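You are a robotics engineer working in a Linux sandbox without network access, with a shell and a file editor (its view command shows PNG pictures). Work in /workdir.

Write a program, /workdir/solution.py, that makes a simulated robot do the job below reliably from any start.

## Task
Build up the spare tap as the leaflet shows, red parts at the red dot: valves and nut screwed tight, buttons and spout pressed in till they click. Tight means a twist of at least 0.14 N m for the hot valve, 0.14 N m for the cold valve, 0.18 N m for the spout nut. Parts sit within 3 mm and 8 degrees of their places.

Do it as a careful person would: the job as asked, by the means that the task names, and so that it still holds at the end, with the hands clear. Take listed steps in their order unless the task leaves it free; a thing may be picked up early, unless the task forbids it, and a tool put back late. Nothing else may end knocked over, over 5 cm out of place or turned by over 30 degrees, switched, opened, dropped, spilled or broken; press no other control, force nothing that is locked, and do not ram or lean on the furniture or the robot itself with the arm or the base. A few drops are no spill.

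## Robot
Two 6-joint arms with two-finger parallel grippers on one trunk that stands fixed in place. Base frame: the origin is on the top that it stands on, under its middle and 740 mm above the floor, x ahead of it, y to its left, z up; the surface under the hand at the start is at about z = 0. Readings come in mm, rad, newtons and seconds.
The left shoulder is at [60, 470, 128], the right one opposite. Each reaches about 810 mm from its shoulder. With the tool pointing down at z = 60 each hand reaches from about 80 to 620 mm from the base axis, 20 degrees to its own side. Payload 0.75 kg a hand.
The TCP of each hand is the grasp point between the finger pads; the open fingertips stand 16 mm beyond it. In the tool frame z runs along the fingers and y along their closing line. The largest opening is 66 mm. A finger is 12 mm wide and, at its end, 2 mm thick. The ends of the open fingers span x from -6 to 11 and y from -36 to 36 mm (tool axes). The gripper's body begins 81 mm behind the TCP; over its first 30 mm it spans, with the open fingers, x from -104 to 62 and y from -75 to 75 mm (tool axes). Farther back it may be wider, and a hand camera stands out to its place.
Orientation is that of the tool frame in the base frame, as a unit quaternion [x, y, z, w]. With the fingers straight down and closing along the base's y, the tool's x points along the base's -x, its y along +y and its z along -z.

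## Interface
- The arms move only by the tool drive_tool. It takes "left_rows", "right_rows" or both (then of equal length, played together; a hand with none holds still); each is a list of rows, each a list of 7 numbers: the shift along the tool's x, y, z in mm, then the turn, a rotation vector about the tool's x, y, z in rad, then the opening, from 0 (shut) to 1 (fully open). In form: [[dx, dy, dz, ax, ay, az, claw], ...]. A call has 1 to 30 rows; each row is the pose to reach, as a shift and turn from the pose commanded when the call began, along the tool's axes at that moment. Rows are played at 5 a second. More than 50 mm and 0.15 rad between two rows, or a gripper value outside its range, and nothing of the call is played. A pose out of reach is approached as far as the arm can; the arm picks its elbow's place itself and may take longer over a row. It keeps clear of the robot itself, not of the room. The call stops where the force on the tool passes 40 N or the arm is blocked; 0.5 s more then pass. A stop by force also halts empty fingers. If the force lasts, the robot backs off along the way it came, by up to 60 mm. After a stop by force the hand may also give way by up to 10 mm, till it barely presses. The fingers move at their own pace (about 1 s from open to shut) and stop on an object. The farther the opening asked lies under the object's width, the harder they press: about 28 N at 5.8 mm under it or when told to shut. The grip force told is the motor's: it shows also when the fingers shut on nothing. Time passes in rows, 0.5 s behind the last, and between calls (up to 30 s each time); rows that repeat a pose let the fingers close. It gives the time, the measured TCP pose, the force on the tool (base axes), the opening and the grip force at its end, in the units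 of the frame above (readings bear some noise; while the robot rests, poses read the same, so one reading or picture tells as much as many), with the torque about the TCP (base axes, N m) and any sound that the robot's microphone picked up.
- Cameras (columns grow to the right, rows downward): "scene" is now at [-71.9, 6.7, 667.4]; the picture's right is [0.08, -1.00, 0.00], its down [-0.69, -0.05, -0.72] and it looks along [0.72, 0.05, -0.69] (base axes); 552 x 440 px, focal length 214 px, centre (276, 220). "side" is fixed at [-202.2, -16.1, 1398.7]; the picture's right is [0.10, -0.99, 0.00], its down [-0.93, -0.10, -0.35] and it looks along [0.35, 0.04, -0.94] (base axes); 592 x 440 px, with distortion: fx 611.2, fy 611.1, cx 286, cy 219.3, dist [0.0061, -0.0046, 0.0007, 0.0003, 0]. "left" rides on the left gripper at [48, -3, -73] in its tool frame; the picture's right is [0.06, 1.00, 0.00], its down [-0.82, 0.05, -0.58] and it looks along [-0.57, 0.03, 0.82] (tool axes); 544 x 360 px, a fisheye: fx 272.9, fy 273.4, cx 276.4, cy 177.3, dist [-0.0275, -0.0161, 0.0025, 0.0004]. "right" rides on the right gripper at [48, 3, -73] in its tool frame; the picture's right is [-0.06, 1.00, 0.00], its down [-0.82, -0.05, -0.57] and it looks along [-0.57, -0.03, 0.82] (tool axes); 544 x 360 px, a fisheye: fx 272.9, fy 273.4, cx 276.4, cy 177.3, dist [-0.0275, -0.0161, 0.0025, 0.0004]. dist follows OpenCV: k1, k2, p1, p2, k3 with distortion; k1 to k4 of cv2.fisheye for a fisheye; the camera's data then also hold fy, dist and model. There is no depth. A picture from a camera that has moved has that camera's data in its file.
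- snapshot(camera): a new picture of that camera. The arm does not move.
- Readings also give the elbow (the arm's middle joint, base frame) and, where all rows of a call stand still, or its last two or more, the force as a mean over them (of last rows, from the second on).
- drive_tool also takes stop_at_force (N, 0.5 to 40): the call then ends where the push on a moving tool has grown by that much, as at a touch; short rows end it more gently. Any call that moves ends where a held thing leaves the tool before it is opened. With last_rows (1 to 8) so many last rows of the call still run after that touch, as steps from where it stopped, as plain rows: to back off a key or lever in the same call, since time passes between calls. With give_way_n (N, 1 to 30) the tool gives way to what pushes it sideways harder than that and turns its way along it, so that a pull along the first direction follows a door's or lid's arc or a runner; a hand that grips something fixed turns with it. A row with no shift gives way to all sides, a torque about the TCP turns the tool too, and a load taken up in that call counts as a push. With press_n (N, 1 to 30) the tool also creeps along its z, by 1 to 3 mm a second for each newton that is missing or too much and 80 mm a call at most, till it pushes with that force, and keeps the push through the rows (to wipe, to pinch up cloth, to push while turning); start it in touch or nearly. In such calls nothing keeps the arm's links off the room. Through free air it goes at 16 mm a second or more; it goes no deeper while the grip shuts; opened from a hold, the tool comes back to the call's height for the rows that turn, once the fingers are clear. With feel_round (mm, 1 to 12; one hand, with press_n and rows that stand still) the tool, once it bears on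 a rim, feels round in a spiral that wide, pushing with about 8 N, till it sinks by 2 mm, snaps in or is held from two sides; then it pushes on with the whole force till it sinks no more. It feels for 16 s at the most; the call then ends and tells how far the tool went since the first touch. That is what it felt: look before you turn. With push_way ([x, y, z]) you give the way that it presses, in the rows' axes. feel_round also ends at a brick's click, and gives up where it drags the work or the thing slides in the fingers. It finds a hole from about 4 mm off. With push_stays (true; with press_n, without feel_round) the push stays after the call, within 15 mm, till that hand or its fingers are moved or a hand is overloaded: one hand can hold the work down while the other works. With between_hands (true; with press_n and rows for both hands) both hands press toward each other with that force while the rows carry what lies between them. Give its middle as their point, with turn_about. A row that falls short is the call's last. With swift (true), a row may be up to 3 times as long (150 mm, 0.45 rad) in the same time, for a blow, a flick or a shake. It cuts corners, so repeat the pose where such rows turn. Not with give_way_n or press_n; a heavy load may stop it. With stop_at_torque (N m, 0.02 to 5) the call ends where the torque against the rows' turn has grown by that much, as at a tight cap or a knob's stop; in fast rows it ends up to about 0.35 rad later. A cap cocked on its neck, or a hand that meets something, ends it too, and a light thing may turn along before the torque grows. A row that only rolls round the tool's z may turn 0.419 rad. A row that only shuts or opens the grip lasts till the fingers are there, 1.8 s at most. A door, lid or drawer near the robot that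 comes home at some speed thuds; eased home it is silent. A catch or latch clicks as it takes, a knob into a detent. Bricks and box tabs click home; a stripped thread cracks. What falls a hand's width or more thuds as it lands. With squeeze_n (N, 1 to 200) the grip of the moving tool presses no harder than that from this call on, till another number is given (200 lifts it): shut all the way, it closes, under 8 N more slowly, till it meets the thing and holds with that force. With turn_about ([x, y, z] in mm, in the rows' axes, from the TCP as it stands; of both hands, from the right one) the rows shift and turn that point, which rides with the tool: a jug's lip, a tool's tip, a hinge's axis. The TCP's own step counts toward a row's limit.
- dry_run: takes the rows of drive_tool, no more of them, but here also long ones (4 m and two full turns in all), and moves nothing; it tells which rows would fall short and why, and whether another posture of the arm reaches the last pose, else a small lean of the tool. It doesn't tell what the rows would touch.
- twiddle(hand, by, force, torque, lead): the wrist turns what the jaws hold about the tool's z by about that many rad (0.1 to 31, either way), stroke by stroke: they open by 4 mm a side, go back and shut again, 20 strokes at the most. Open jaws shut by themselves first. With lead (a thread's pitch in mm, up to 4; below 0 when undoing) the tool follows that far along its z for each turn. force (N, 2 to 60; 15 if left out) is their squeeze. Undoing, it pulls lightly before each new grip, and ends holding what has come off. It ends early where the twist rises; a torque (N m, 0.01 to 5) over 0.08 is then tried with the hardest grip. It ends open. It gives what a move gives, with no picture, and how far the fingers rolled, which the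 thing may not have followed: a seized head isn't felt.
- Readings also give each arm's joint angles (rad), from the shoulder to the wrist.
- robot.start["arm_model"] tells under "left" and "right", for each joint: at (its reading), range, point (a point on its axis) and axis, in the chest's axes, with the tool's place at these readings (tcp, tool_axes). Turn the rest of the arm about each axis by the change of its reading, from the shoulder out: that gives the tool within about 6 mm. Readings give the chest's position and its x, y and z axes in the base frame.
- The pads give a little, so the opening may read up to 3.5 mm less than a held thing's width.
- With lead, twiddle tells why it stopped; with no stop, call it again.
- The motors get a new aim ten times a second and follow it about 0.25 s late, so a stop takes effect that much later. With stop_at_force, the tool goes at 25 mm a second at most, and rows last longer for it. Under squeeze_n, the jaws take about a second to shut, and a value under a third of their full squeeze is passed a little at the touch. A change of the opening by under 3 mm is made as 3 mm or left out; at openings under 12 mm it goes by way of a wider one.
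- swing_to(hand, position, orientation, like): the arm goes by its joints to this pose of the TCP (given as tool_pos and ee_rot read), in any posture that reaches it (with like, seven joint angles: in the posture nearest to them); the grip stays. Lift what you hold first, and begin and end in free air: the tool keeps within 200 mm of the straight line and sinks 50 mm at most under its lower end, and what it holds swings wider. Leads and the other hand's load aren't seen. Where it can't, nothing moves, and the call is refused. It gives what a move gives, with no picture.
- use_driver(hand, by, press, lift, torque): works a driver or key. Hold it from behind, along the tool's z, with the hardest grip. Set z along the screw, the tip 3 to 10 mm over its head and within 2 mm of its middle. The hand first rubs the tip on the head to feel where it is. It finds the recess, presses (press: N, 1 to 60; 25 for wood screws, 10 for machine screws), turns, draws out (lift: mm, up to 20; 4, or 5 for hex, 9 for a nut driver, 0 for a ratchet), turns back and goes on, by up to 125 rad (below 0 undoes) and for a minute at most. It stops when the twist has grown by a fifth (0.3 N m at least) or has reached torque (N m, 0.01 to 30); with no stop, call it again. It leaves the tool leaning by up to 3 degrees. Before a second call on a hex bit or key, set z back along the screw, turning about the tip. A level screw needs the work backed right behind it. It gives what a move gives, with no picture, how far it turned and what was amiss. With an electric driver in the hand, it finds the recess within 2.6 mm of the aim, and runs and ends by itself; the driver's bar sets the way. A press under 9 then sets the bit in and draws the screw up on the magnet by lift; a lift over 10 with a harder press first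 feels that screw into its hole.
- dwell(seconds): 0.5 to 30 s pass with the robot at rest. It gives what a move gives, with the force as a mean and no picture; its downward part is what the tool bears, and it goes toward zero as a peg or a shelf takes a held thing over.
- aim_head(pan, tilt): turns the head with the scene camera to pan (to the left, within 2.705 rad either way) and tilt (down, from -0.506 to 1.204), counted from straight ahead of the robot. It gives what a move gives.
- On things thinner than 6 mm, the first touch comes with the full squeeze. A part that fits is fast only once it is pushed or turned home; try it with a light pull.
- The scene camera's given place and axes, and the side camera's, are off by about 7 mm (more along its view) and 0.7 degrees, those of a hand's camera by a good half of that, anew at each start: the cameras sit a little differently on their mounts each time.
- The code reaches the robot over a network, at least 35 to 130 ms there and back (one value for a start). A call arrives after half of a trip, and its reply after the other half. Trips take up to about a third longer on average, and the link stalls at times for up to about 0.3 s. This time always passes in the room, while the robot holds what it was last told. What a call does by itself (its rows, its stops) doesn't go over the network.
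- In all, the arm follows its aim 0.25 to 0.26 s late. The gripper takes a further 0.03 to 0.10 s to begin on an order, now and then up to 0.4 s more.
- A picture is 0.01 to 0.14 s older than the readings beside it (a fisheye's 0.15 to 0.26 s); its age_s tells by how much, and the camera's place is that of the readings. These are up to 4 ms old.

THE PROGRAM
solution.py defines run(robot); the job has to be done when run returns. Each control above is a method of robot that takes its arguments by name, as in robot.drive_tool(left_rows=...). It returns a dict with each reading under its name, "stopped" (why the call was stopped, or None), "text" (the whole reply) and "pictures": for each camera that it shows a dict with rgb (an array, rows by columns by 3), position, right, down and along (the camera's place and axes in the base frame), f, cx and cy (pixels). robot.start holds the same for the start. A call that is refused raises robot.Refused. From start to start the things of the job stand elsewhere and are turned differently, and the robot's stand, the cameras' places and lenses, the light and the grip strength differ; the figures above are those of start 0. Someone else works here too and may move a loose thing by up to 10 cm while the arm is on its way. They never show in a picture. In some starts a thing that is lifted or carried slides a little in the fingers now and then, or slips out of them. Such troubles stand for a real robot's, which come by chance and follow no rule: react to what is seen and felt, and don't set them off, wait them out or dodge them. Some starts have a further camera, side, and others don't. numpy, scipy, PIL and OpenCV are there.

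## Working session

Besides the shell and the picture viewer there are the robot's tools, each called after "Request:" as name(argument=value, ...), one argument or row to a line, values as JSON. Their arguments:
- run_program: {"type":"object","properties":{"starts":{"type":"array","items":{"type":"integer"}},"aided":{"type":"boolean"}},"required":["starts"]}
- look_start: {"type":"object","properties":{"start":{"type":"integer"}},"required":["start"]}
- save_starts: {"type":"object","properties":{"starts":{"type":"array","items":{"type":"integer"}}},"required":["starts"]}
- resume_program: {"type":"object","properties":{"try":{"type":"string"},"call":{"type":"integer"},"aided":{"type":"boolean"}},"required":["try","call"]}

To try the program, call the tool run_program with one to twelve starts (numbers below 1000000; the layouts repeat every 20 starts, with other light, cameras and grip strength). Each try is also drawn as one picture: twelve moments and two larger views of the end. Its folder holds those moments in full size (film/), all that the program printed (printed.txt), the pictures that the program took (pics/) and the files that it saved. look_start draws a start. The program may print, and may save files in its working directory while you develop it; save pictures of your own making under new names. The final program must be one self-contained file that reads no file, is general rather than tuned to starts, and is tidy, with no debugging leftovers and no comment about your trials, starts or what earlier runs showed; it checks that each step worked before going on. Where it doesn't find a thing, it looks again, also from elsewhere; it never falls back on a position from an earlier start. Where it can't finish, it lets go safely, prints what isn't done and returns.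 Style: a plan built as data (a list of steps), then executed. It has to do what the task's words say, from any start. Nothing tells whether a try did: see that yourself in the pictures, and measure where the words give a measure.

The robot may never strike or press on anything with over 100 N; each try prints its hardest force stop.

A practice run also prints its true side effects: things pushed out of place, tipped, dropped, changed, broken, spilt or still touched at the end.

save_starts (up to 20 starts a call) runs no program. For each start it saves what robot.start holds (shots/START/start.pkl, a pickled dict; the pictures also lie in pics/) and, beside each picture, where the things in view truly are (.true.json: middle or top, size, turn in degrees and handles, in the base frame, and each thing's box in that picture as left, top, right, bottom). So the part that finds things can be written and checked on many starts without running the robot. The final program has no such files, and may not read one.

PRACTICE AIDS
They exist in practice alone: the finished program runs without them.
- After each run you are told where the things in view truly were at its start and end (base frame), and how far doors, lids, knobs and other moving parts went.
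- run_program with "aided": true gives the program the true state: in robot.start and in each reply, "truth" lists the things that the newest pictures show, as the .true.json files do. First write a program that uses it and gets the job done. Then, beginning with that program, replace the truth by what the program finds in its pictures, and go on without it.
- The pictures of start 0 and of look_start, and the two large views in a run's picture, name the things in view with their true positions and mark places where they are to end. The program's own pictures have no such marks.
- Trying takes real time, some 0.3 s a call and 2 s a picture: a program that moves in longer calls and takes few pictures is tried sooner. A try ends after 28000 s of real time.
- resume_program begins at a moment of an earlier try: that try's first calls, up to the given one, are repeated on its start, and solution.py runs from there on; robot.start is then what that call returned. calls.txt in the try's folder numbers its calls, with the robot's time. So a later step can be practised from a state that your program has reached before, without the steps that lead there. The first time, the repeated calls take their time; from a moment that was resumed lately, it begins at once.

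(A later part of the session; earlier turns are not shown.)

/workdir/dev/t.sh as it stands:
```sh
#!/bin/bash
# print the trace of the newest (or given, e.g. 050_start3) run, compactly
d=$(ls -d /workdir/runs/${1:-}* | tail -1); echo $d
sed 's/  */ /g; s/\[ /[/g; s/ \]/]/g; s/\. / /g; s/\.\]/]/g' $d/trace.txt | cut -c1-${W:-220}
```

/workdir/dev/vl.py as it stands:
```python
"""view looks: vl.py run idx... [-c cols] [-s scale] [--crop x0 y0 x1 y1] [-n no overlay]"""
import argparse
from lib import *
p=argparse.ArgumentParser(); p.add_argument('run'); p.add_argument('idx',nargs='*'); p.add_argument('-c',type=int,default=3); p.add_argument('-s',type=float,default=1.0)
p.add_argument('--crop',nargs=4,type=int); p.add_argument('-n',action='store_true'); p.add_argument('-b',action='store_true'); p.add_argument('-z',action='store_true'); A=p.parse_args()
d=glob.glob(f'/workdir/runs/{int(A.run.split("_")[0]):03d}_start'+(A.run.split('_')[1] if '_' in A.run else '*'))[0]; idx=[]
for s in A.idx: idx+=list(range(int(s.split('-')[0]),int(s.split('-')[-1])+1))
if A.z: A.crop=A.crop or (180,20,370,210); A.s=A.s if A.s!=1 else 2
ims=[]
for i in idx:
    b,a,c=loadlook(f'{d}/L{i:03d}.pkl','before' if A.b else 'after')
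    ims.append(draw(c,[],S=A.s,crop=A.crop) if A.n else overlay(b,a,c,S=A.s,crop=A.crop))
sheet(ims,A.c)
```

```bash
cd /workdir; W=210 dev/t.sh 050_start1 | sed -n '/STEP 6/,/checkpoint 6_1/p' | sed 's/ cpu[0-9.]*//; s/corr\[[^]]*\]//'
```

```text
STEP 6 seal onto the middle port
 travel r c236 to[-161.1 -368.3 215.3] yaw40 miss[-2.4 1.4 3] elbow2.04
 travel l c237 to[-88.4 32.9 55.3] yaw-60 miss[0.8 2.7 -0.9] elbow1.46
 L62 l c238 m0.26  F[-0.1 -1.1 1.7] | seal m0.33/75 at[-89.8 35.1 9.8] tilt[0 -0] yaw-0 true[-90 35 10.2] -90.0 0
 L63 l c240 m0.30  F[0.8 0.5 1.5] | seal m0.29/95 at[-89.8 35.1 9.8] tilt[0 -0] yaw-0 true[-90 35 10.2] -90.0 0
 trim True c245 miss[-0.7 0.4 -0.5]
 jaws 0 -> 24.4 grip 6.8
 L64 l c248 m0.28  F[-0.2 -1 -1.6] | seal m0.28/92 at[-88.6 34.5 34.4] tilt[-0.3 0.5] yaw-0 hand[2 -0 14.1] true[-89 34 34.2] -90.0 1
 travel l c249 to[10.7 -2.7 92] yaw-75 miss[-2.6 0.5 -3.1] elbow0.70
 L65 l c250 m0.27  F[-3.5 4.3 -1.5] | seal m0.21/92 at[12.6 0.4 81.1] tilt[-1.2 1.3] yaw-15 hand[2 -0.1 14.1] true[13 0 80.2] -105.0 2
 L66 l c252 m0.28  F[-3.8 5.2 -1.4] | seal m0.19/93 at[10.3 -3.6 72.2] tilt[-0 -1] yaw-15 hand[2.1 -0.1 13.8] true[10 -4 71.2] -105.0 3
 peck c253 step[-0.1 3.2 -8.2] -> [8.6 -3.2 65.8] F[2 -4.3 8.7]
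 peck c254 step[1 1.7 0] -> [9 0.1 65.9] F[1.6 -2.3 9.4]
 peck c255 step[0.7 -0.3 0.1] -> [9.7 0.4 65.8] F[0.6 -2.3 7.2]
 L67 l c256 m0.29  F[0.6 -2.3 7.2] | seal m0.10/92 at[9.6 0.7 65.7] tilt[0.2 0.2] yaw-15 hand[2.1 -0.1 13.9] true[10 0 65.2] -105.0 2
 peck c257 step[0.4 -0.7 0] -> [10.6 -0.7 65.9] F[1.3 -2.3 4.5]
 L68 l c258 m0.29  F[1.3 -2.3 4.5] | seal m0.18/92 at[10.6 -0.7 65.7] tilt[0 -0.1] yaw-15 hand[2.1 -0.1 14.1] true[11 -1 65.2] -105.0 2
 L69 l c261 m0.26  F[-0.9 1.7 -0.1] | seal m0.16/80 at[9.9 -0.2 62.5] tilt[-0 0.1] yaw-15 true[10 -1 62.2] -104.0 1
checkpoint 7 after call 261
STEP 7 spout nut screwed tight
 travel l c262 to[-89.3 -35.9 51] yaw-60 miss[-1.3 4.3 -1.4] elbow1.08
 L70 l c263 m0.29  F[0.9 -0.6 0.7] | nut m0.32/236 at[-90.1 -34.7 0.3] tilt[0.3 0.1] yaw0 true[-90 -35 -0.2] -90.0 0
 L71 l c265 m0.29  F[-0.6 1.3 1.5] | nut m0.32/302 at[-90.1 -34.7 0.4] tilt[0.2 0.2] yaw0 true[-90 -35 -0.2] -90.0 0
 trim True c266 miss[0.7 -0.4 -0.2]
 jaws 0 -> 35.4 grip 15.1
 L72 l c269 m0.29  F[0 -0.4 -2.2] | nut m0.30/293 at[-89.8 -35.5 26.8] tilt[0.2 -0.2] yaw0 hand[0.1 -0 20.6] true[-90 -36 25.8] -90.0 0
 travel l c270 to[10.4 -1 100.5] yaw-60 miss[-3.1 3.1 -5.6] elbow0.69
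 L73 l c271 m0.25  F[0.2 -1.9 0.7] | nut m0.27/290 at[13.2 -3.3 86.9] tilt[-0.3 0.2] yaw-0 hand[0.1 -0 20.4] true[13 -4 83.8] -91.0 0
 L74 l c273 m0.26  F[1.1 0.4 -1.9] | nut m0.28/293 at[10 -3.5 69.3] tilt[-0 -0.2] yaw-0 hand[0 -0 20.3] true[10 -4 67.8] -90.0 1
 peck c274 step[0.1 3.3 -11.8] -> [10.1 -0.2 59] F[2.9 -3.8 2.4]
 L75 l c275 m0.27  F[2.9 -3.8 2.4] | nut m0.26/289 at[9.9 0 58.7] tilt[-0.2 0.5] yaw-0 hand[-0 -0.1 20.5] true[10 0 56.8] -91.0 0
 roll 2.700 q-2.780 twist 0.05 w35.1 F[1.2 -2.7 -1]
 roll -5.600 q2.812 twist -0.01 w47.3 F[-1.9 4.5 -0.2]
 L76 l c279 m0.26  F[-1.9 4.5 -0.2] | nut m0.29/274 at[10.2 -0.5 57.4] tilt[-0 -0.1] yaw-155 true[10 0 56.8] 114.0 0
 L77 l c281 m0.27  F[3.7 -4.6 1.3] | nut m0.30/288 at[10.3 -0.5 57.4] tilt[-0.1 -0.1] yaw-155 true[10 0 56.8] 114.0 0
 trim False c291 miss[1.5 2.9 -3.2]
 jaws 0 -> 35.1 grip 14.5
 roll 5.600 q-2.792 twist 0.03 w34.8 F[0.3 -0.1 -1.3]
 roll -5.600 q2.803 twist -0.00 w47.0 F[-1.2 1.1 -0.5]
 L78 l c296 m0.25  F[-1.2 1.1 -0.5] | nut m0.28/279 at[10.3 -0.3 56.4] tilt[-0 -0.1] yaw-116 true[9 0 55.8] 156.0 0
 L79 l c298 m0.25  F[1.1 -2.2 0.7] | nut m0.29/282 at[10.3 -0.5 56.4] tilt[-0.1 -0.1] yaw-116 true[9 0 55.8] 156.0 0
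 trim False c308 miss[-0.6 0.6 2.3]
 jaws 0 -> 35.1 grip 14.1
 roll 5.600 q-2.802 twist 0.02 w34.8 F[1.3 -1.3 1.8]
 roll -5.600 q2.798 twist -0.02 w46.7 F[-1.1 2.6 -1.1]
 L80 l c313 m0.26  F[-1.1 2.6 -1.1] | nut m0.28/286 at[10.1 -0.2 54.8] tilt[0 -0.1] yaw-77 true[10 0 53.8] -162.0 0
 trim True c315 miss[0.7 -0.3 -1]
 jaws 0 -> 35.4 grip 14.6
 roll 5.600 q-2.795 twist 0.05 w35.4 F[-2.8 2.6 -0.3]
 roll -5.600 q2.799 twist -0.00 w47.3 F[2.3 -1.8 1.2]
 L81 l c320 m0.26  F[2.3 -1.8 1.2] | nut m0.28/276 at[10.2 -0.2 53.5] tilt[-0 -0] yaw-37 true[10 0 52.8] -121.0 0
 L82 l c322 m0.26  F[1.7 -3.7 -1.1] | nut m0.29/294 at[10.2 -0.2 53.5] tilt[-0.1 -0] yaw-37 true[10 0 52.8] -121.0 0
 trim False c332 miss[-0.7 0.8 -0.7]
 jaws 0 -> 35.1 grip 14.5
 roll 5.600 q-2.804 twist 0.02 w35.1 F[1.6 -2.6 0.3]
 roll -5.600 q2.788 twist -0.03 w47.3 F[1.2 -0.5 -0.6]
 L83 l c337 m0.26  F[1.2 -0.5 -0.6] | nut m0.28/280 at[10.2 -0 52.2] tilt[-0 -0.1] yaw2 true[10 1 51.8] -80.0 0
 L84 l c339 m0.26  F[1.6 -2.4 0.8] | nut m0.28/281 at[10.3 -0.1 52.3] tilt[-0 -0] yaw2 true[10 1 51.8] -80.0 0
 trim True c340 miss[0.4 0.5 -0.5]
 jaws 0 -> 35.4 grip 14.3
 [342 drive_tool] stopped in row 4 (left hand): the torque grew by the amount asked; the commanded pose is now the measured one
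 roll 5.600 q2.250 twist -0.01 w35.4 F[-0.3 -0.3 6.3]
 roll -0.500 q2.753 twist 0.01 w47.3 F[2.5 -2.6 -0.8]
 L85 l c345 m0.26  F[2.5 -2.6 -0.8] | nut m0.30/301 at[10.2 0.2 52.1] tilt[-0 -0.1] yaw-28 true[10 1 50.8] -101.0 0
 trim True c347 miss[-0.3 -0.6 0.2]
 jaws 0 -> 35.1 grip 30.3
 roll 0.048 q2.745 twist 0.30 w35.1 F[1.3 -3.5 0.5]
 roll 0.011 q2.733 twist 0.26 w35.1 F[1.5 -3.1 -0.3]
 roll 0.017 q2.698 twist 0.14 w35.1 F[1.2 -2.8 0.7]
 roll 0.033 q2.670 twist 0.17 w35.1 F[2.5 -3.8 0.3]
 roll 0.029 q2.648 twist 0.21 w35.1 F[2.4 -3.3 0.2]
 roll 0.023 q2.622 twist 0.24 w34.8 F[1.8 -2.6 -0.7]
 roll 0.020 q2.602 twist 0.27 w34.8 F[1.7 -3.4 0.6]
 roll 0.015 q2.585 twist 0.17 w34.8 F[1.7 -2.6 0.5]
 roll 0.029 q2.556 twist 0.17 w34.8 F[1.1 -1.3 -0.1]
 roll 0.029 q2.539 twist 0.24 w34.5 F[-0.2 -2.1 0.1]
 roll 0.020 q2.521 twist 0.27 w34.5 F[2 -2.2 0.2]
 roll 0.015 q2.506 twist 0.30 w34.5 F[0.9 -2.4 0.5]
 roll 0.011 q2.505 twist 0.35 w34.5 F[1.2 -3.5 -0.1]
 L86 l c364 m0.26  F[0 0.3 -1.9] | nut m0.26/258 at[10.1 -0.1 53.5] tilt[-0.1 -0.4] yaw-28 true[10 1 50.8] -105.0 0
checkpoint 8 after call 364
STEP 8 shroud over the cold valve
 travel l c366 to[-165.6 312.5 216.9] yaw-40 miss[-1.2 -1.6 1.4] elbow2.04
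 travel r c367 to[50.5 -162.4 63.2] yaw150 miss[-1.6 1.4 12.2] elbow1.40
 L87 r c368 m0.26  F[-0.1 0 0.8] | shroud m0.32/215 at[54.9 -164.8 0.2] tilt[-0 0] yaw-0 true[55 -165 -0.2] -90.0 0
 L88 r c370 m0.24  F[0.5 -0.8 1.4] | shroud m0.27/234 at[54.9 -164.6 0.3] tilt[0 -0] yaw0 true[55 -165 -0.2] -90.0 0
 trim False c380 miss[-0.3 -0 -0.7]
 jaws 0 -> 36.5 grip 29.9
 L89 r c383 m0.23  F[0.4 0.6 -1.9] | shroud m0.29/208 at[52.5 -165.6 16.6] tilt[2.9 0.4] yaw-0 hand[-6.4 -0 33.2] true[54 -166 15.8] -90.0 2
 travel r c385 to[11 -78.9 165.1] yaw-75 miss[-3.5 1.8 13.5] elbow1.08
 L90 r c386 m0.28  F[3.6 4.9 1] | shroud m0.28/208 at[12.4 -77.8 118.3] tilt[1.3 1] yaw135 hand[-6.2 -0 33.2] true[13 -77 117.8] 45.0 2
 L91 r c388 m0.25  F[1.8 1.7 0.2] | shroud m0.31/208 at[11.6 -74.6 84.5] tilt[0.4 1.2] yaw135 hand[-6.4 0 33.3] true[11 -74 82.8] 45.0 1
 peck c389 step[-1.7 0.2 -6.5] -> [8.5 -74.4 69.3] F[3.1 2.7 -0.1]
 peck c390 step[1.3 -0 -1.3] -> [9.9 -74.5 70.6] F[2.2 2.8 0.2]
 peck c391 step[-0.1 0.1 -13.5] -> [9.9 -74.6 60.6] F[0.7 1 -0.3]
 peck c392 step[-0.1 0 -2.6] -> [10.8 -73.9 61] F[0.6 -0.2 6.7]
 L92 r c393 m0.26  F[0.6 -0.2 6.7] | shroud m0.30/191 at[10.4 -74.2 61] tilt[0.3 0] yaw134 hand[-6.5 -0 33.2] true[11 -74 60.8] 45.0 2
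 peck c394 step[-0.1 0.1 0] -> [10.2 -74.6 59.7] F[2.1 1.4 0.8]
 L93 r c395 m0.28  F[2.1 1.4 0.8] | shroud m0.32/188 at[10.3 -74.7 59.7] tilt[0.5 0.2] yaw134 hand[-6.5 -0.1 33.2] true[11 -74 58.8] 45.0 2
 L94 r c398 m0.31  F[-0.3 -0.8 -1.5] | shroud m0.37/203 at[10.1 -74.5 58.6] tilt[0.3 0.9] yaw135 true[11 -74 57.8] 45.0 0
checkpoint 9 after call 398
STEP 9 shroud over the hot valve
 travel r c399 to[-160.7 -367.7 214.3] yaw41 miss[-1.8 0.9 2.1] elbow2.04
 travel l c400 to[57.2 163.5 64.2] yaw-30 miss[0.8 -1 8.9] elbow1.48
 L95 l c401 m0.32  F[0.3 -0.6 0.5] | shroud m0.35/196 at[54.7 165.1 -0.1] tilt[-0.1 -0] yaw0 true[55 165 -0.2] -90.0 0
 L96 l c403 m0.35  F[1 -1 1.7] | shroud m0.38/242 at[54.8 165.2 0.1] tilt[-0.1 -0.1] yaw0 true[55 165 -0.2] -90.0 0
 trim False c413 miss[2.2 0 2]
 jaws 0 -> 36.5 grip 30.5
 L97 l c416 m0.33  F[0.1 0 -2.3] | shroud m0.32/223 at[50.7 166.2 18.9] tilt[1.1 -0.8] yaw0 hand[0.5 -0 31.8] true[51 166 18.8] -90.0 1
 travel l c417 to[10.5 74.9 163.3] yaw-76 miss[2 0.7 6.2] elbow1.07
 L98 l c418 m0.24  F[1.2 -0.7 1.4] | shroud m0.35/223 at[7.7 75.5 125.9] tilt[0.7 -0.4] yaw-45 hand[0.5 -0.2 31.7] true[8 75 125.8] -135.0 1
 L99 l c420 m0.25  F[0.4 -0.6 0.3] | shroud m0.35/222 at[9.5 78.6 86.7] tilt[0.5 -0.5] yaw-45 hand[0.5 -0.3 31.7] true[10 78 85.8] -135.0 1
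 peck c421 step[1 -3.2 -8.6] -> [12.1 74.3 81.2] F[-0.6 0.1 2]
 peck c422 step[-1.3 0.4 -2] -> [9.8 75.2 75.8] F[0.2 -1 1]
 peck c423 step[0.8 0.2 -7.8] -> [10.9 74.2 71.8] F[0.4 -0.1 0.8]
 peck c424 step[-0.2 0.6 -2.6] -> [10.1 75.8 66.3] F[-0.6 0.1 -0.3]
 peck c425 step[0.4 -0.4 -9.3] -> [11.2 74.6 60.8] F[-1.5 1 6.8]
 L100 l c426 m0.26  F[-1.5 1 6.8] | shroud m0.33/188 at[11.3 74.5 60.9] tilt[-0 0.1] yaw-45 hand[0.5 -0.3 31.7] true[12 75 59.8] -135.0 1
 peck c427 step[-0.5 0.4 0] -> [11.2 74.6 59.2] F[0.8 0.2 0.9]
 L101 l c428 m0.27  F[0.8 0.2 0.9] | shroud m0.33/188 at[11.1 74.8 59.1] tilt[0.1 0.1] yaw-45 hand[0.5 -0.4 31.8] true[11 75 57.8] -135.0 1
 L102 l c431 m0.28  F[0.9 -1.2 -1.7] | shroud m0.34/174 at[10.9 75 58.4] tilt[0.9 -0.2] yaw-45 true[11 75 57.8] -135.0 0
checkpoint 10 after call 431
STEP 10 cross head onto the hot valve
 travel l c432 to[26.2 257 49.8] yaw-64 miss[1.5 0.4 1.4] elbow1.86
 L103 l c433 m0.28  F[0.8 0.1 0.3] | head m0.22/165 at[24.8 260.2 0.1] tilt[0.1 0] yaw70 true[25 260 -0.1] -110.0 0
 L104 l c435 m0.24  F[0.2 -1 1.7] | head m0.18/195 at[24.8 260.2 0.1] tilt[0.1 -0.1] yaw70 true[25 260 -0.1] -110.0 0
 trim True c437 miss[0.6 0.7 0.8]
 jaws 0 -> 23.2 grip 29.7
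 L105 l c440 m0.35  F[1 -0.7 -2.4] | head m0.21/165 at[22.1 261 27.5] tilt[1.5 -3] yaw69 hand[4.7 0 18.4] true[24 259 26.9] -111.0 1
 travel l c441 to[13.5 72.5 150.1] yaw-44 miss[-0.1 1.2 4.3] elbow1.14
 L106 l c442 m0.28  F[-3 2.3 -1.8] | head m0.17/166 at[10 74.4 127.8] tilt[1 -0.6] yaw89 hand[4.8 -0 18.3] true[12 73 126.9] -90.0 2
 L107 l c444 m0.30  F[4.2 -4.4 0.3] | head m0.17/165 at[11.8 75.2 117.4] tilt[0.5 -0.4] yaw90 hand[4.8 -0.1 18.4] true[13 74 115.9] -89.0 2
 peck c445 step[-1.3 -0.1 -5.9] -> [9 75.3 111.6] F[2.7 -5 0.7]
 peck c446 step[1.5 -0.2 -9.6] -> [10.4 75.1 112] F[-1 0.7 7.5]
 L108 l c447 m0.30  F[-1 0.7 7.5] | head m0.16/165 at[10.3 75.2 112.1] tilt[-0.2 0.3] yaw90 hand[4.8 -0.1 18.4] true[12 74 110.9] -89.0 3
 peck c448 step[0.4 -0.2 0] -> [10.2 75.4 112.4] F[1.4 -1.2 0.9]
 peck c449 step[0.1 0.3 -2.5] -> [10.5 75.2 112.7] F[0.1 -0.3 1.7]
 L109 l c450 m0.30  F[0.1 -0.3 1.7] | head m0.16/164 at[10.5 75.3 112.9] tilt[-0.6 0.9] yaw89 hand[4.8 -0.1 18.3] true[12 74 111.9] -89.0 3
 peck c451 step[0.2 0.2 -2.1] -> [10.1 75.8 111.3] F[0 -0.4 7]
 L110 l c452 m0.30  F[0 -0.4 7] | head m0.17/163 at[10.1 75.9 111.3] tilt[-0.3 0.9] yaw89 hand[4.8 -0.2 18.3] true[11 75 109.9] -89.0 3
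 peck c453 step[0 -1.3 0] -> [10.3 75.3 111.7] F[0.2 0.7 5.7]
 peck c454 step[0.2 -0 -0.1] -> [11.2 74.1 116.6] F[-0.8 1.5 12.3]
 L111 l c455 m0.30  F[-0.8 1.5 12.3] | head m0.17/164 at[11.2 74.1 116.8] tilt[-0.3 1] yaw89 hand[4.9 -0.2 18.2] true[12 73 114.9] -88.0 2
 peck c456 step[-1.3 0.1 0.8] -> [10.4 74.8 112.2] F[0.3 0.5 1.1]
 peck c457 step[-0 -0.6 -2.5] -> [11.5 73.8 116.7] F[-1.5 1.3 14.3]
 L112 l c458 m0.30  F[-1.5 1.3 14.3] | head m0.15/164 at[11.3 73.9 116.8] tilt[-0.2 1.1] yaw89 hand[4.9 -0.2 18.1] true[12 73 114.9] -88.0 1
 peck c459 step[-0.6 0.8 1.3] -> [9.7 75.1 112.4] F[0 -0.2 0.3]
 L113 l c460 m0.30  F[0 -0.2 0.3] | head m0.16/163 at[9.7 75.2 112.4] tilt[0.6 0.6] yaw89 hand[5 -0.2 18.1] true[11 74 110.9] -88.0 0
 peck c461 step[0.5 -0.7 -2.9] -> [9.7 74.8 111.7] F[0.1 1.6 5.3]
 peck c462 step[1.1 1.3 -0.4] -> [10.4 75.7 110.9] F[-2 2 12.2]
 L114 l c463 m0.30  F[-2 2 12.2] | head m0.17/163 at[10.3 75.6 110.9] tilt[0.9 0.5] yaw89 hand[5 -0.2 18.2] true[12 75 109.9] -88.0 0
 peck c464 step[0.4 -1.4 0.8] -> [11.3 74.6 116] F[-2.7 3.7 13.5]
 L115 l c465 m0.30  F[-2.7 3.7 13.5] | head m0.17/162 at[11.3 74.7 116] tilt[1.1 0.7] yaw89 hand[5 -0.3 18.2] true[12 74 114.9] -88.0 0
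PRINT cross head onto the hot valve: the head doesn't go in
checkpoint 10_1 after call 465
 jaws 0.0 -> 23.2 grip 29.9
 travel l c469 to[12.8 72.7 150.1] yaw-43 miss[0.7 0.3 5.5] elbow1.20
 L116 l c470 m0.29  F[3.7 -3.1 0.7] | head m0.17/163 at[9.4 75.3 126] tilt[1.4 -1.3] yaw89 hand[5.1 -0.3 18.3] true[10 74 124.9] -88.0 2
 L117 l c472 m0.29  F[3.4 -2.9 -0.2] | head m0.17/163 at[9.8 75.3 118.3] tilt[0.7 -0.5] yaw90 hand[5.2 -0.3 18.3] true[11 74 116.9] -87.0 1
 peck c473 step[0.6 -0.3 -6.8] -> [10.7 75.2 113.2] F[1.8 -3.7 0.5]
 peck c474 step[-0.4 -0.1 -11.2] -> [10.3 75.4 110.5] F[1 -0.3 6.1]
 L118 l c475 m0.30  F[1 -0.3 6.1] | head m0.18/163 at[10.2 75.4 110.4] tilt[-0.7 0.6] yaw90 hand[5.2 -0.3 18.4] true[11 75 109.9] -87.0 3
 peck c476 step[0.3 -0.2 0] -> [11 75 111.4] F[-0.3 0.3 6.8]
 L119 l c477 m0.30  F[-0.3 0.3 6.8] | head m0.18/163 at[10.9 75 111.4] tilt[-0.8 0.8] yaw90 hand[5.2 -0.3 18.4] true[12 74 110.9] -87.0 3
 peck c478 step[-0.1 -0.2 0] -> [10.8 74.4 115.5] F[0 1.7 10.6]
 L120 l c479 m0.29  F[0 1.7 10.6] | head m0.18/163 at[10.9 74.3 115.6] tilt[-1 1] yaw90 hand[5.2 -0.3 18.4] true[12 74 114.9] -87.0 3
 peck c480 step[0.1 0.5 0.4] -> [10.1 74.5 113] F[-0.8 -1 1.2]
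 peck c481 step[-0.4 0.2 -2.4] -> [9.1 76.1 109.3] F[1.1 -0.8 0.2]
 peck c482 step[0.9 -0.4 -2.9] -> [10.6 74.7 111.2] F[-1.2 2.2 11.2]
 L121 l c483 m0.30  F[-1.2 2.2 11.2] | head m0.17/163 at[10.4 74.7 111.1] tilt[-1.1 0.9] yaw90 hand[5.2 -0.3 18.5] true[11 74 109.9] -87.0 3
 peck c484 step[-0.6 -0.5 0.5] -> [10.7 74.5 111.6] F[-0.2 0.6 3.4]
 peck c485 step[0.1 -0 -1.3] -> [10.5 74.6 111.3] F[-1.8 2.1 11.1]
 L122 l c486 m0.29  F[-1.8 2.1 11.1] | head m0.18/163 at[10.5 74.6 111.3] tilt[-0.9 0.9] yaw90 hand[5.2 -0.3 18.5] true[12 74 110.9] -87.0 3
 peck c487 step[0.3 1.1 0.5] -> [10.4 74.8 110.9] F[-0.4 1.3 10.1]
 L123 l c488 m0.30  F[-0.4 1.3 10.1] | head m0.18/163 at[10.4 74.8 110.8] tilt[-0.8 0.8] yaw90 hand[5.2 -0.3 18.6] true[11 74 109.9] -87.0 3
 peck c489 step[-1.6 0.5 0.3] -> [8.5 75.7 106.2] F[1.7 -0.9 1.3]
 peck c490 step[2.8 -0.7 -2.4] -> [11 74.9 111.2] F[-2.7 2.8 12]
 L124 l c491 m0.29  F[-2.7 2.8 12] | head m0.18/163 at[11.1 75 111.2] tilt[-1 1] yaw90 hand[5.2 -0.3 18.6] true[12 74 110.9] -87.0 3
 peck c492 step[-1.3 1.1 0.8] -> [10.9 75.3 110.8] F[-2.9 2.1 10.6]
 L125 l c493 m0.29  F[-2.9 2.1 10.6] | head m0.18/163 at[10.9 75.3 110.8] tilt[-0.9 0.8] yaw90 hand[5.2 -0.3 18.6] true[12 74 109.9] -87.0 3
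PRINT cross head onto the hot valve: the head doesn't go in
checkpoint 10_2 after call 493
 jaws 0 -> 23.2 grip 30.4
 travel l c497 to[13.1 73.2 150.6] yaw-42 miss[1.4 0.2 -0.1] elbow1.24
 L126 l c498 m0.28  F[-1.8 3.4 -2.5] | head m0.18/163 at[9.6 75.5 131.7] tilt[0.1 0.3] yaw90 hand[5.2 -0.3 18.5] true[10 74 130.9] -87.0 1
 L127 l c500 m0.28  F[0.7 -0.7 0.7] | head m0.18/163 at[11.5 74.4 122.8] tilt[0.1 -0.1] yaw89 hand[5.2 -0.3 18.5] true[12 73 121.9] -87.0 2
 peck c501 step[-0.6 0.7 -11.3] -> [11.1 75.9 111.3] F[0.5 -0.3 1.4]
 peck c502 step[-0.3 -0.8 -9.3] -> [10.8 75.4 102.7] F[-1 1.9 1.3]
 peck c503 step[0.1 -0.3 -11.7] -> [10.8 75.5 93.1] F[-3.6 3.6 13.4]
 L128 l c504 m0.30  F[-3.6 3.6 13.4] | head m0.15/156 at[10.6 75.4 93] tilt[0 -0.3] yaw90 hand[5.2 -0.3 18.6] true[12 74 92.9] -87.0 2
 L129 l c507 m0.23  F[-0.1 -0.5 -1.5] | head m0.15/150 at[10.5 75.9 92.7] tilt[0 -0.4] yaw94 true[11 75 91.9] -85.0 0
checkpoint 11 after call 507
STEP 11 cross head onto the cold valve
 travel l c508 to[-165.5 312.4 216.3] yaw-40 miss[0.7 1.5 -0.5] elbow2.05
 travel r c509 to[27.5 -261.8 49.7] yaw-25 miss[-0.4 1.5 3.2] elbow1.74
 L130 r c510 m0.26  F[0.6 -0.5 0.8] | head m0.24/183 at[24.3 -259.8 -0.1] tilt[0.1 -0] yaw20 true[25 -260 -0.1] -70.0 0
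 L131 r c512 m0.20  F[0.1 0.9 1.4] | head m0.17/232 at[24.4 -259.8 -0.1] tilt[0.1 -0] yaw20 true[25 -260 -0.1] -70.0 0
 trim True c517 miss[-0.3 -0.1 -0.6]
 jaws 0 -> 22.9 grip 29.7
 L132 r c520 m0.34  F[-0.1 0 -2.4] | head m0.20/182 at[23.1 -259.9 25.2] tilt[1.5 0.1] yaw20 hand[3.3 0.1 21.1] true[24 -260 24.9] -70.0 1
 travel r c521 to[11.8 -72.4 152.6] yaw44 miss[-0.7 -1.1 5.2] elbow0.72
 L133 r c522 m0.26  F[-3.5 -5.1 -2.7] | head m0.19/182 at[10.4 -74.1 126.7] tilt[0.5 0.5] yaw89 hand[3.3 0.2 21.2] true[10 -75 125.9] -1.0 0
 L134 r c524 m0.27  F[4.8 5.3 1.3] | head m0.17/182 at[10.3 -73.6 114.7] tilt[0.7 0.9] yaw90 hand[3.4 0.2 21.1] true[10 -74 113.9] 0.0 0
 peck c525 step[-0.7 -1.3 -3.2] -> [10.3 -75.5 111.3] F[3.5 5.7 -0.1]
 peck c526 step[-0.6 0.6 -9.3] -> [9.6 -75.2 103.1] F[3.3 6 1]
 peck c527 step[-0 0.3 -12.1] -> [9.2 -74.8 92.4] F[3.7 5.8 1.5]
 L135 r c528 m0.25  F[3.7 5.8 1.5] | head m0.15/172 at[9.1 -74.7 92.4] tilt[-0.3 -0.2] yaw89 hand[3.3 0.2 21.3] true[9 -75 91.9] 0.0 1
 L136 r c531 m0.22  F[-2.4 -3.5 -1.9] | head m0.15/164 at[9.6 -74.5 91.8] tilt[-0.6 -0.6] yaw91 true[9 -75 91.9] 0.0 0
checkpoint 12 after call 531
STEP 12 blue button pressed in
 travel r c532 to[-58.3 -243.2 48.3] yaw45 miss[-2.9 -0 3.3] elbow1.96
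 L137 r c533 m0.32  F[0.4 0 0.6] | button m0.29/66 at[-60.3 -244.9 -0] tilt[0 0] yaw-0 true[-60 -245 0.3] -90.0 0
 L138 r c535 m0.29  F[-0.4 0.2 2.3] | button m0.29/90 at[-60.3 -244.9 0] tilt[0 0] yaw-0 true[-60 -245 0.3] -90.0 0
 trim True c538 miss[-0.3 0.1 0.5]
 jaws 0 -> 17.1 grip 30.4
 L139 r c541 m0.34  F[0.5 -0.3 -2.2] | button m0.34/63 at[-60.7 -246.2 28.2] tilt[0.9 1.2] yaw0 hand[3.3 0 18.2] true[-60 -246 28.3] -90.0 0
 travel r c542 to[11.8 -72.7 149.8] yaw45 miss[1.3 1 3.3] elbow0.80
 L140 r c543 m0.23  F[-2.4 -4.2 -2.1] | button m0.33/62 at[8.2 -76.2 128] tilt[2.3 2.1] yaw-1 hand[3.6 0 18.8] true[8 -77 128.3] -91.0 1
 L141 r c545 m0.23  F[4.7 5 1.7] | button m0.32/62 at[11.5 -75.3 117] tilt[0.4 0.4] yaw-1 hand[3.7 0 18.7] true[11 -76 117.3] -91.0 3
 peck c546 step[-1.8 0.6 -5.5] -> [9.4 -75.2 112.9] F[3.4 6.1 1]
 L142 r c547 m0.24  F[3.4 6.1 1] | button m0.32/62 at[9.4 -75.1 113.1] tilt[-0.1 0] yaw-0 hand[3.7 0 18.6] true[9 -76 113.3] -90.0 4
 L143 r c550 m0.23  F[-3.5 -5 -1.9] | button m0.24/67 at[9.8 -74.2 112.9] tilt[0.5 0.7] yaw-0 true[10 -75 113.3] -90.0 0
 jaws 0 -> 0.0 grip 23.3
 peck c553 step[-0.1 -0.1 -0.8] -> [11.8 -73.1 126.8] F[1.6 3.5 1.1]
 peck c554 step[-1.9 -1 0.5] -> [9.8 -74.4 125.2] F[2.9 3.9 5.8]
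 peck c555 step[0.2 0.3 -2.8] -> [10.1 -74.3 125.1] F[2.1 3.4 6.4]
 bear 4 F[-1.8 -1.9 -2.1] T[-0.3 0.5 0.3] at[10 -73.9 125.3] w0.0
 bear 6 F[3.7 4.5 9.6] T[-0.8 0.9 -0.1] at[9.3 -73.2 124.9] w0.0
 bear 7 F[-1.8 -2 0.8] T[-0.8 0.1 0] at[10.3 -72.1 125.2] w0.0
 bear 8 F[1.9 2.7 7.5] T[-0.5 0.3 0.1] at[10.4 -71.9 124.9] w0.0
 bear 10 F[-0.1 0.9 7.1] T[-0.9 0.8 0.3] at[10.3 -71.8 124.9] w0.0
 bear 12 F[-3.1 -5.2 10.9] T[-0.7 0.2 0.1] at[10.2 -71.7 124.5] w0.0
 bear 13 F[1 1.1 13.2] T[0.2 -0.9 0.1] at[9.6 -72.3 124.5] w0.0
 bear 14 F[-0.8 -1.1 12] T[0.6 0.1 0.3] at[9.4 -72 124] w0.0
 [564 drive_tool] heard: snap
 bear 16 F[1 0.1 16.6] T[0.7 -0.5 -0.3] at[9 -72.2 122.8] w0.0
 bear 8 F[0.3 1.5 10.6] T[-0.3 0.8 0.1] at[9 -72.3 122.9] w0.0
 bear 2 F[-1.2 -3.3 0] T[0.7 -0.3 0.3] at[9 -72.2 123.8] w0.0
 bear 0 F[-1.3 -2 0.8] T[0.8 -0.1 -0.5] at[8.7 -73 123.8] w0.0
 jaws 40 -> 40.0 grip 0.1
 L144 r c570 m0.21  F[-3.6 -5 -2.4] | button m0.21/63 at[9.5 -74.2 111.2] tilt[0.4 0.5] yaw-0 true[10 -75 111.3] -91.0 0
checkpoint 13 after call 570
STEP 13 red button pressed in
 travel r c571 to[-160.6 -367.6 214.3] yaw41 miss[1.6 3.8 1] elbow2.05
 travel l c572 to[-58.3 243.2 48.4] yaw-45 miss[1.7 1.7 -2.2] elbow2.11
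 L145 l c573 m0.33  F[0.2 0.2 1.5] | button m0.33/56 at[-60.5 244.9 0.1] tilt[-0 0] yaw0 true[-60 245 0.3] -90.0 0
 L146 l c575 m0.32  F[1.1 -0.5 0.5] | button m0.35/75 at[-60.7 245.1 0.1] tilt[-0 0] yaw0 true[-60 245 0.3] -90.0 0
 trim True c576 miss[-0.3 -0.4 0.5]
 jaws 0 -> 17.1 grip 30.2
 L147 l c579 m0.35  F[-0.1 -0.9 -2.3] | button m0.33/52 at[-59.5 245.6 31.4] tilt[0.4 -0.5] yaw-0 hand[0.3 0 17.4] true[-59 246 31.3] -90.0 0
 travel l c580 to[10.7 75.1 148.9] yaw-61 miss[0.5 0.2 4.4] elbow1.13
 L148 l c581 m0.25  F[-2.1 2.8 -0.8] | button m0.26/52 at[9.7 75.7 126.6] tilt[1.4 -2.1] yaw-16 hand[0.4 -0 17.8] true[10 75 127.3] -106.0 1
 L149 l c583 m0.24  F[2.3 -3.7 0.8] | button m0.31/52 at[11.4 74.8 118] tilt[0.7 -0.6] yaw-15 hand[0.5 -0 17.9] true[12 74 118.3] -105.0 3
 peck c584 step[-0.8 0.2 -6.5] -> [11.1 75.2 115] F[2 -3.1 2.7]
 peck c585 step[-0.2 0 -1.6] -> [10.7 75.6 113.7] F[2.6 -3 2.1]
 L150 l c586 m0.24  F[2.6 -3 2.1] | button m0.28/52 at[10.7 75.5 113.8] tilt[-0.2 0.2] yaw-15 hand[0.5 0 17.9] true[11 75 114.3] -105.0 4
 L151 l c589 m0.22  F[-2.3 2.2 -2.2] | button m0.26/57 at[10.7 75.3 112.4] tilt[0.3 -0.3] yaw-15 true[11 75 113.3] -105.0 0
 jaws 0 -> 0.0 grip 23.6
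 peck c592 step[1.3 0.6 1.1] -> [11.8 72.7 134.8] F[0.2 -0.6 0.5]
 peck c593 step[-1 2.5 -7.9] -> [11.5 75.6 124.4] F[1.7 -1.1 0.4]
 peck c594 step[-0.7 -0.3 -2.4] -> [11.6 75.5 124.2] F[0.1 0.3 11]
 bear 4 F[0.8 -0.7 7.2] T[0.3 0.9 0.2] at[11.6 75.5 124.2] w0.0
 bear 6 F[-0.1 0.5 5] T[1.4 0.4 0.2] at[11.5 75.4 124.2] w0.0
 bear 7 F[-0.8 0 6.2] T[0.6 0.8 -0.2] at[11.5 75.4 124.2] w0.0
 bear 8 F[0.2 -1.8 6.3] T[-0.1 0.3 0] at[11.4 75.5 124.1] w0.0
 bear 10 F[1.3 -1.1 6.3] T[0.7 0.3 0] at[11.3 75.4 124.2] w0.0
 bear 12 F[0.7 0.9 12.2] T[1.4 0.9 0.1] at[11.2 75.4 124] w0.0
 bear 13 F[-1.2 1.5 10.3] T[0.4 -0.2 0.1] at[11.3 75.3 124.1] w0.0
 bear 14 F[-0.2 0.5 11.3] T[-0.5 0 -0.1] at[11.2 75.7 124.2] w0.0
 bear 16 F[2.3 -1.5 14.3] T[-0.6 0.2 -0.3] at[11.4 76.4 123.7] w0.0
 [604 drive_tool] heard: snap
 bear 18 F[-1.6 2.1 16.9] T[1.2 0.8 0.3] at[11.2 76.4 122.5] w0.0
 bear 9 F[0.4 -2.4 14] T[-0.9 -0.2 0] at[10.9 76.4 122.5] w0.0
 bear 2 F[1.6 -1.2 8] T[1 1 0.1] at[11.1 76.4 122.6] w0.0
 bear 0 F[-0.9 -0.1 4.2] T[1.2 1 -0.1] at[11.5 76.3 122.6] w0.0
 jaws 40 -> 40.0 grip 0.1
 L152 l c610 m0.22  F[-0.8 1.8 -1.5] | button m0.20/56 at[10.1 75.3 110.8] tilt[0.3 -0.3] yaw-15 true[11 75 111.3] -105.0 0
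checkpoint 14 after call 610
STEP 14 spout pressed in
 travel l c611 to[-165.7 312.4 216.3] yaw-40 miss[1.6 0.2 -3.9] elbow2.04
 travel r c612 to[110 -284.7 108.2] yaw91 miss[-2.8 1.5 0.1] elbow1.50
 L153 r c613 m0.23  F[-2.9 -1.1 0.8] | spout m0.25/168 at[112.2 -249.3 0.9] tilt[-0.9 4] yaw-92 true[109 -185 92] -178.0 3
 L154 r c615 m0.19  F[-2.6 -1.4 -0.1] | spout m0.16/202 at[112.1 -248.2 1.1] tilt[-0.9 3.3] yaw-92 true[109 -185 92] -178.0 3
 trim True c616 miss[0.5 0.4 0.3]
 jaws 0 -> 15.9 grip 29.5
 L155 r c619 m0.29  F[-0.3 0.6 -2.6] | spout m0.24/219 at[110.9 -248.2 45.7] tilt[-0.6 3] yaw-91 hand[33.5 -0.9 99] true[109 -186 137] -178.0 3
 travel r c620 to[10.5 0.3 190] yaw74 miss[4.7 1.8 3.8] elbow0.58
 L156 r c621 m0.25  F[-3.3 -5.3 -2.8] | spout m0.23/220 at[4.2 -1.8 82.1] tilt[0.4 0.5] yaw-105 hand[33 -0.9 98.9] true[17 55 176] 168.0 1
 L157 r c623 m0.26  F[-1.2 -0.4 -1.6] | spout m0.24/219 at[10.1 -2.7 73.1] tilt[0.7 0.8] yaw-106 hand[33.7 -0.6 98.8] true[24 54 167] 168.0 1
 peck c624 step[0.1 2.5 -7.6] -> [10.2 -1.5 51.4] F[4.9 5.9 1]
 peck c625 step[-0 1.3 4.6] -> [10.9 -0.2 59.8] F[3.7 5.6 1.1]
 peck c626 step[-0.5 -0.2 -2.5] -> [10.7 -0.4 54.9] F[4.5 6.4 0.1]
 peck c627 step[-0.5 0.2 -8.9] -> [10.7 -1 45.3] F[4.4 7.3 0.3]
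 peck c628 step[-0.5 0.8 -6.8] -> [10.5 -1.9 38] F[2.5 5.9 1.3]
 L158 r c629 m0.25  F[2.5 5.9 1.3] | spout m0.23/194 at[9.4 -1.9 38.2] tilt[1.2 1.5] yaw-105 hand[34.3 0.1 98.7] true[22 57 131] 170.0 2
 travel r c632 to[-149.8 0.8 190] yaw-0 miss[0.4 0.8 -0.7] elbow0.87
 L159 r c633 m0.17  F[-0.6 -2.7 -1.7] | spout m0.16/159 at[10 -0.7 36.5] tilt[0.1 1.9] yaw-104 true[24 57 129] 167.0 2
 travel r c634 to[-35 14.6 146.3] yaw-13 miss[-3.1 2.4 -0.5] elbow0.46
 L160 r c635 m0.21  F[-0.4 -2 -0.1] | spout m0.26/197 at[3.7 1.9 36] tilt[1.1 1.2] yaw-105 true[24 57 129] 167.0 2
 L161 r c637 m0.19  F[-0.2 -2.8 1.2] | spout m0.22/218 at[5.3 1.4 35.9] tilt[0.5 1.4] yaw-105 true[24 57 129] 167.0 2
 trim True c642 miss[0.1 -0.2 0.2]
 jaws 0 -> 15.9 grip 29.8
 travel r c647 to[-149.8 0.9 190] yaw-0 miss[-0.3 -0.7 0.1] elbow0.86
 L162 r c648 m0.18  F[0.8 6.1 2.2] | spout m0.17/98 at[10.9 -0.1 36.4] tilt[-2.4 0.5] yaw-1 true[-49 -3 128] -88.0 2
 travel r c649 to[-8.9 -48.9 196] yaw-23 miss[1.4 3 0.2] elbow1.96
 L163 r c650 m0.22  F[-1 -0.3 1.3] | spout m0.25/193 at[9.5 -0.3 35.4] tilt[-1.8 -0.2] yaw3 true[-49 -3 128] -88.0 2
 L164 r c652 m0.22  F[-1.4 -2.3 -0.1] | spout m0.23/249 at[9.7 1.2 35.9] tilt[-2 -1] yaw3 true[-49 -3 128] -88.0 2
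 trim False c662 miss[-1.4 1.1 1.3]
 jaws 0 -> 17.1 grip 30.4
 bear 4 F[0.3 -0.5 3.2] T[1.9 -1.1 0.4] at[10.6 -0.5 193.8] w17.1
 bear 6 F[-0.4 0.9 2.1] T[0.4 -0.4 0.1] at[10.6 -0.6 194] w17.1
 bear 7 F[0.4 -0.4 5.3] T[0.2 0.1 0.7] at[10.7 -0.1 193.9] w17.1
 bear 8 F[-1.2 1.6 10.6] T[1.6 -1.5 0] at[10.5 0.1 193.8] w17.1
 bear 10 F[0.4 0 9] T[0.8 -1.8 -0.4] at[10.5 0.2 193.8] w17.1
 bear 12 F[-0.5 0.4 10.4] T[1.1 -1.3 -0.5] at[9.4 0.4 193.6] w17.1
 bear 13 F[0.1 0 12.4] T[1.5 -1.2 -0.7] at[8.6 0 193.6] w17.1
 bear 14 F[0.3 0.9 13.3] T[1.9 -1.6 0.4] at[8.5 0.1 193.6] w17.1
 bear 16 F[-0.1 0.6 14.9] T[1.1 -2.4 0.6] at[8.5 0.1 193.5] w17.1
 bear 18 F[0.2 0.6 16.6] T[2.2 -1.5 0.6] at[5.7 1 192.8] w17.4
 bear 19 F[1 1.5 18.1] T[1 -1.9 0] at[5.6 0.9 192.8] w17.4
 [676 drive_tool] heard: snap
 bear 20 F[2.4 3.8 20.4] T[2 -0.8 -0.1] at[8.8 -1.3 191.7] w17.1
 bear 10 F[2.5 1.2 11.6] T[0.4 -1.4 0.4] at[9.6 -1.1 191.6] w17.1
 bear 2 F[-2.2 -3.6 4] T[-0.9 -0.5 -0.2] at[10.4 -1.1 191.7] w17.1
 bear 0 F[0 0.9 3.1] T[0.5 -1 -2.3] at[9.8 -1.1 191.7] w17.1
 travel r c682 to[-149.8 1 190] yaw-0 miss[-0.1 0.1 2.6] elbow0.87
 L165 r c683 m0.17  F[0.8 5.8 1.6] | spout m0.15/100 at[10.9 -0 36.4] tilt[-2.8 0.3] yaw-1 true[-46 1 129] -91.0 0
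checkpoint 99 after call 683
 travel r c684 to[-160.4 -368 214.2] yaw41 miss[0.4 0.9 0.2] elbow2.04
PRINT done 166 looks
PRINT wall 2172 125
```

```bash
cd /workdir; W=210 dev/t.sh 050_start3 | sed -n '/STEP 14/,/checkpoint 14_2/p' | sed 's/ cpu[0-9.]*//; s/corr\[[^]]*\]//'
```

```text
STEP 14 spout pressed in
 travel l c481 to[-69.5 358.3 217.5] yaw-40 miss[0.7 0.2 -1.3] elbow2.04
 travel r c482 to[110.3 -284.1 108] yaw90 miss[0 2 1] elbow1.95
 L130 r c483 m0.26  F[-2.3 -1.3 -0.1] | spout m0.28/172 at[111.9 -248.8 1] tilt[-0.9 3.3] yaw-89 true[110 -185 93] -179.0 3
 L131 r c485 m0.22  F[-2.6 -0.5 1.5] | spout m0.21/207 at[111.9 -248.2 1.2] tilt[-0.8 3.1] yaw-89 true[110 -185 93] -179.0 3
 trim True c486 miss[-0.3 0.4 0.5]
 jaws 0 -> 15.9 grip 33.0
 L132 r c489 m0.30  F[-0.8 -0.1 -2.7] | spout m0.25/223 at[111.1 -249.9 50.5] tilt[-0.4 3] yaw-89 hand[34.6 -0.1 99.5] true[110 -187 141] -179.0 3
 travel r c490 to[9.5 -0.4 190.9] yaw120 miss[0.4 -0.4 2.5] elbow1.09
 L133 r c491 m0.24  F[-1.7 -1.3 -1.7] | spout m0.23/221 at[12.1 -6.5 81.8] tilt[-2.2 3.9] yaw-60 hand[40.4 -0.8 99] true[-19 50 177] -150.0 1
 L134 r c493 m0.25  F[2.2 3 -1.1] | spout m0.23/211 at[11.8 -2.9 72.1] tilt[0.1 1.3] yaw-60 hand[40.8 -0.7 99] true[-16 49 171] -150.0 4
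 peck c494 step[-2.2 2.3 -6.6] -> [9.3 0 69.7] F[2.6 3.6 3.2]
 peck c495 step[0.2 -0.5 -1.4] -> [9.5 -0.1 72.5] F[2.1 2.1 0.3]
 peck c496 step[0 -0.2 -2.9] -> [10.1 -0.3 70] F[1.1 1.7 0.3]
 L135 r c497 m0.25  F[1.1 1.7 0.3] | spout m0.21/211 at[10.3 -1 69.8] tilt[-0.7 -0.3] yaw-60 hand[41.5 -0.6 98.9] true[-18 48 170] -150.0 5
 peck c498 step[-0.4 0.2 -2.9] -> [9.6 -1.9 69.5] F[1.1 0.9 2.4]
 peck c499 step[0.3 1.3 -1.8] -> [10.8 -0.1 69.6] F[0.8 -0.2 2.1]
 peck c500 step[-0.5 -0.7 -1.9] -> [9.8 0.9 69.6] F[1.1 0.1 6.2]
 L136 r c501 m0.25  F[1.1 0.1 6.2] | spout m0.19/219 at[9.9 -0.8 69.5] tilt[-0.5 0.3] yaw-60 hand[42.9 -0.2 98.4] true[-18 50 170] -151.0 4
 peck c502 step[0.4 -0.1 0] -> [9.6 -2.5 69.5] F[0.9 -0.9 6.6]
 L137 r c503 m0.23  F[0.9 -0.9 6.6] | spout m0.19/209 at[9.6 -3.2 69.5] tilt[-0.1 0.9] yaw-60 hand[43.5 0.3 98.2] true[-18 48 169] -151.0 4
 peck c504 step[0.7 0.8 0] -> [10.1 -0.3 69.4] F[1.5 1.4 7.2]
 L138 r c505 m0.24  F[1.5 1.4 7.2] | spout m0.16/211 at[10 -1.3 69.6] tilt[-0 0.8] yaw-60 hand[44.1 0.7 97.8] true[-17 50 169] -151.0 3
 peck c506 step[0.6 0.5 0] -> [11 -2.1 69.7] F[0 0.2 2.2]
 L139 r c507 m0.24  F[0 0.2 2.2] | spout m0.18/208 at[11 -2.4 69.8] tilt[-0.3 1.1] yaw-60 hand[44.3 0.9 97.6] true[-17 50 168] -151.0 3
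 peck c508 step[-2.3 0.8 -1.9] -> [8.9 0.5 69.8] F[-0.5 0 9.1]
 L140 r c509 m0.23  F[-0.5 0 9.1] | spout m0.19/216 at[8.3 -0 70.6] tilt[0.6 0.4] yaw-61 hand[44.2 1.8 96.7] true[-17 52 167] -152.0 2
 peck c510 step[0.7 0.1 0] -> [9.5 -3.3 66.6] F[-0.5 1.1 0.2]
 peck c511 step[-0.1 2.9 -10.6] -> [7.3 4.6 64.3] F[0.3 -0.2 13.1]
 L141 r c512 m0.23  F[0.3 -0.2 13.1] | spout m0.16/214 at[6.4 3.7 64.3] tilt[0.9 0.2] yaw-61 hand[44.2 2.7 96.7] true[-15 57 156] -156.0 4
 peck c513 step[1.6 -2.6 1] -> [8.4 0.5 64.5] F[0.3 0.3 10.9]
 L142 r c514 m0.24  F[0.3 0.3 10.9] | spout m0.19/208 at[8.3 0.5 64.6] tilt[1 0.5] yaw-62 hand[44.2 2.7 96.6] true[-12 55 158] -157.0 2
 peck c515 step[0.7 -0.6 0.5] -> [9 -1.2 63.5] F[0.2 -0.8 11.5]
 L143 r c516 m0.24  F[0.2 -0.8 11.5] | spout m0.20/203 at[9.6 -2.2 64.8] tilt[0.9 0.9] yaw-62 hand[44.7 2.7 95] true[-11 53 158] -158.0 1
 peck c517 step[-0.1 1.4 0.6] -> [8.8 0.2 65.5] F[0.3 -0.4 11.6]
 L144 r c518 m0.23  F[0.3 -0.4 11.6] | spout m0.20/208 at[9.1 -0.6 66.3] tilt[0.9 1.2] yaw-62 hand[45.2 2.9 94] true[-10 56 158] -159.0 3
 peck c519 step[-0.6 0.3 0.6] -> [8.8 -1.9 66.2] F[0.9 0.2 10.2]
 L145 r c520 m0.24  F[0.9 0.2 10.2] | spout m0.18/205 at[10 -2.3 66.3] tilt[-0 1.5] yaw-63 hand[46 1.9 93.5] true[-10 55 158] -160.0 2
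 peck c521 step[0.3 1 0.3] -> [9.7 -0.5 66.4] F[-0.3 -0.2 8.4]
 L146 r c522 m0.23  F[-0.3 -0.2 8.4] | spout m0.19/205 at[9.9 -1.4 66.6] tilt[-0 2.1] yaw-63 hand[46.6 2.2 92.9] true[-10 58 157] -160.0 3
 peck c523 step[-0.9 1.1 0] -> [9.1 -0.5 66.1] F[0.7 -0.4 11.6]
 L147 r c524 m0.24  F[0.7 -0.4 11.6] | spout m0.20/208 at[9.5 -1.2 66.3] tilt[-0.1 2.6] yaw-64 hand[47.4 2.3 92.4] true[-10 59 156] -161.0 4
 peck c525 step[0.2 1.3 0.6] -> [8.8 0.1 66.1] F[0.1 0.4 9.9]
 L148 r c526 m0.23  F[0.1 0.4 9.9] | spout m0.20/208 at[9.1 -0.9 66.2] tilt[-0.2 3.1] yaw-64 hand[48.2 2.4 91.9] true[-10 60 155] -161.0 5
 peck c527 step[-0.2 -1.1 0.2] -> [9.5 -2.3 65.6] F[-0.4 -0.8 10.5]
 L149 r c528 m0.23  F[-0.4 -0.8 10.5] | spout m0.20/203 at[9.9 -2.4 65.6] tilt[-0.4 3.3] yaw-64 hand[48.4 2.2 91.7] true[-10 59 155] -161.0 4
 peck c529 step[-0.5 0.8 0.4] -> [10.2 -3.3 64.9] F[0 0.6 8.5]
 L150 r c530 m0.23  F[0 0.6 8.5] | spout m0.19/204 at[10.3 -3.2 65] tilt[-0.6 3.3] yaw-64 hand[48.3 2 91.7] true[-9 58 155] -161.0 4
 peck c531 step[0.3 1.9 0] -> [9.6 1.1 66.7] F[0.1 -0.5 9.5]
 L151 r c532 m0.23  F[0.1 -0.5 9.5] | spout m0.19/205 at[9.1 -0 66.8] tilt[-0.1 3.8] yaw-65 hand[48.9 2.8 91.3] true[-8 63 154] -163.0 6
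 peck c533 step[-2 -1.7 0.1] -> [7.9 -1.5 66.2] F[0.1 1.7 9.8]
 L152 r c534 m0.24  F[0.1 1.7 9.8] | spout m0.19/203 at[9.1 -1.4 66.4] tilt[-1 3.7] yaw-65 hand[49.4 1.9 90.9] true[-10 61 155] -163.0 6
PRINT spout pressed in: the spout doesn't go in
checkpoint 14_2 after call 534
```

```bash
cd /workdir; export OMP_NUM_THREADS=1 OPENBLAS_NUM_THREADS=1; cat > dev/t.sh <<'E'
#!/bin/bash
# t.sh RUN START [from-pattern [to-pattern]]: the trace, compactly
d=/workdir/runs/$(printf %03d $1)_start$2
sed -n "/${3:-.}/,/${4:-NOTHING}/p" $d/trace.txt | sed 's/  */ /g; s/\[ /[/g; s/ \]/]/g; s/\. / /g; s/\.\]/]/g; s/ cpu[0-9.]*//; s/ corr\[[^]]*\]//; /^ L[0-9]/s/ F\[[^]]*\]//; s/\.0 \([0-9]*\)$/ \1/' | cut -c1-${W:-200}
E
cd dev; python3 vl.py 50_3 131 132 133 134 135 141 -c 3 -s 2.2 --crop 170 0 380 260
```

```text
(no output)
```

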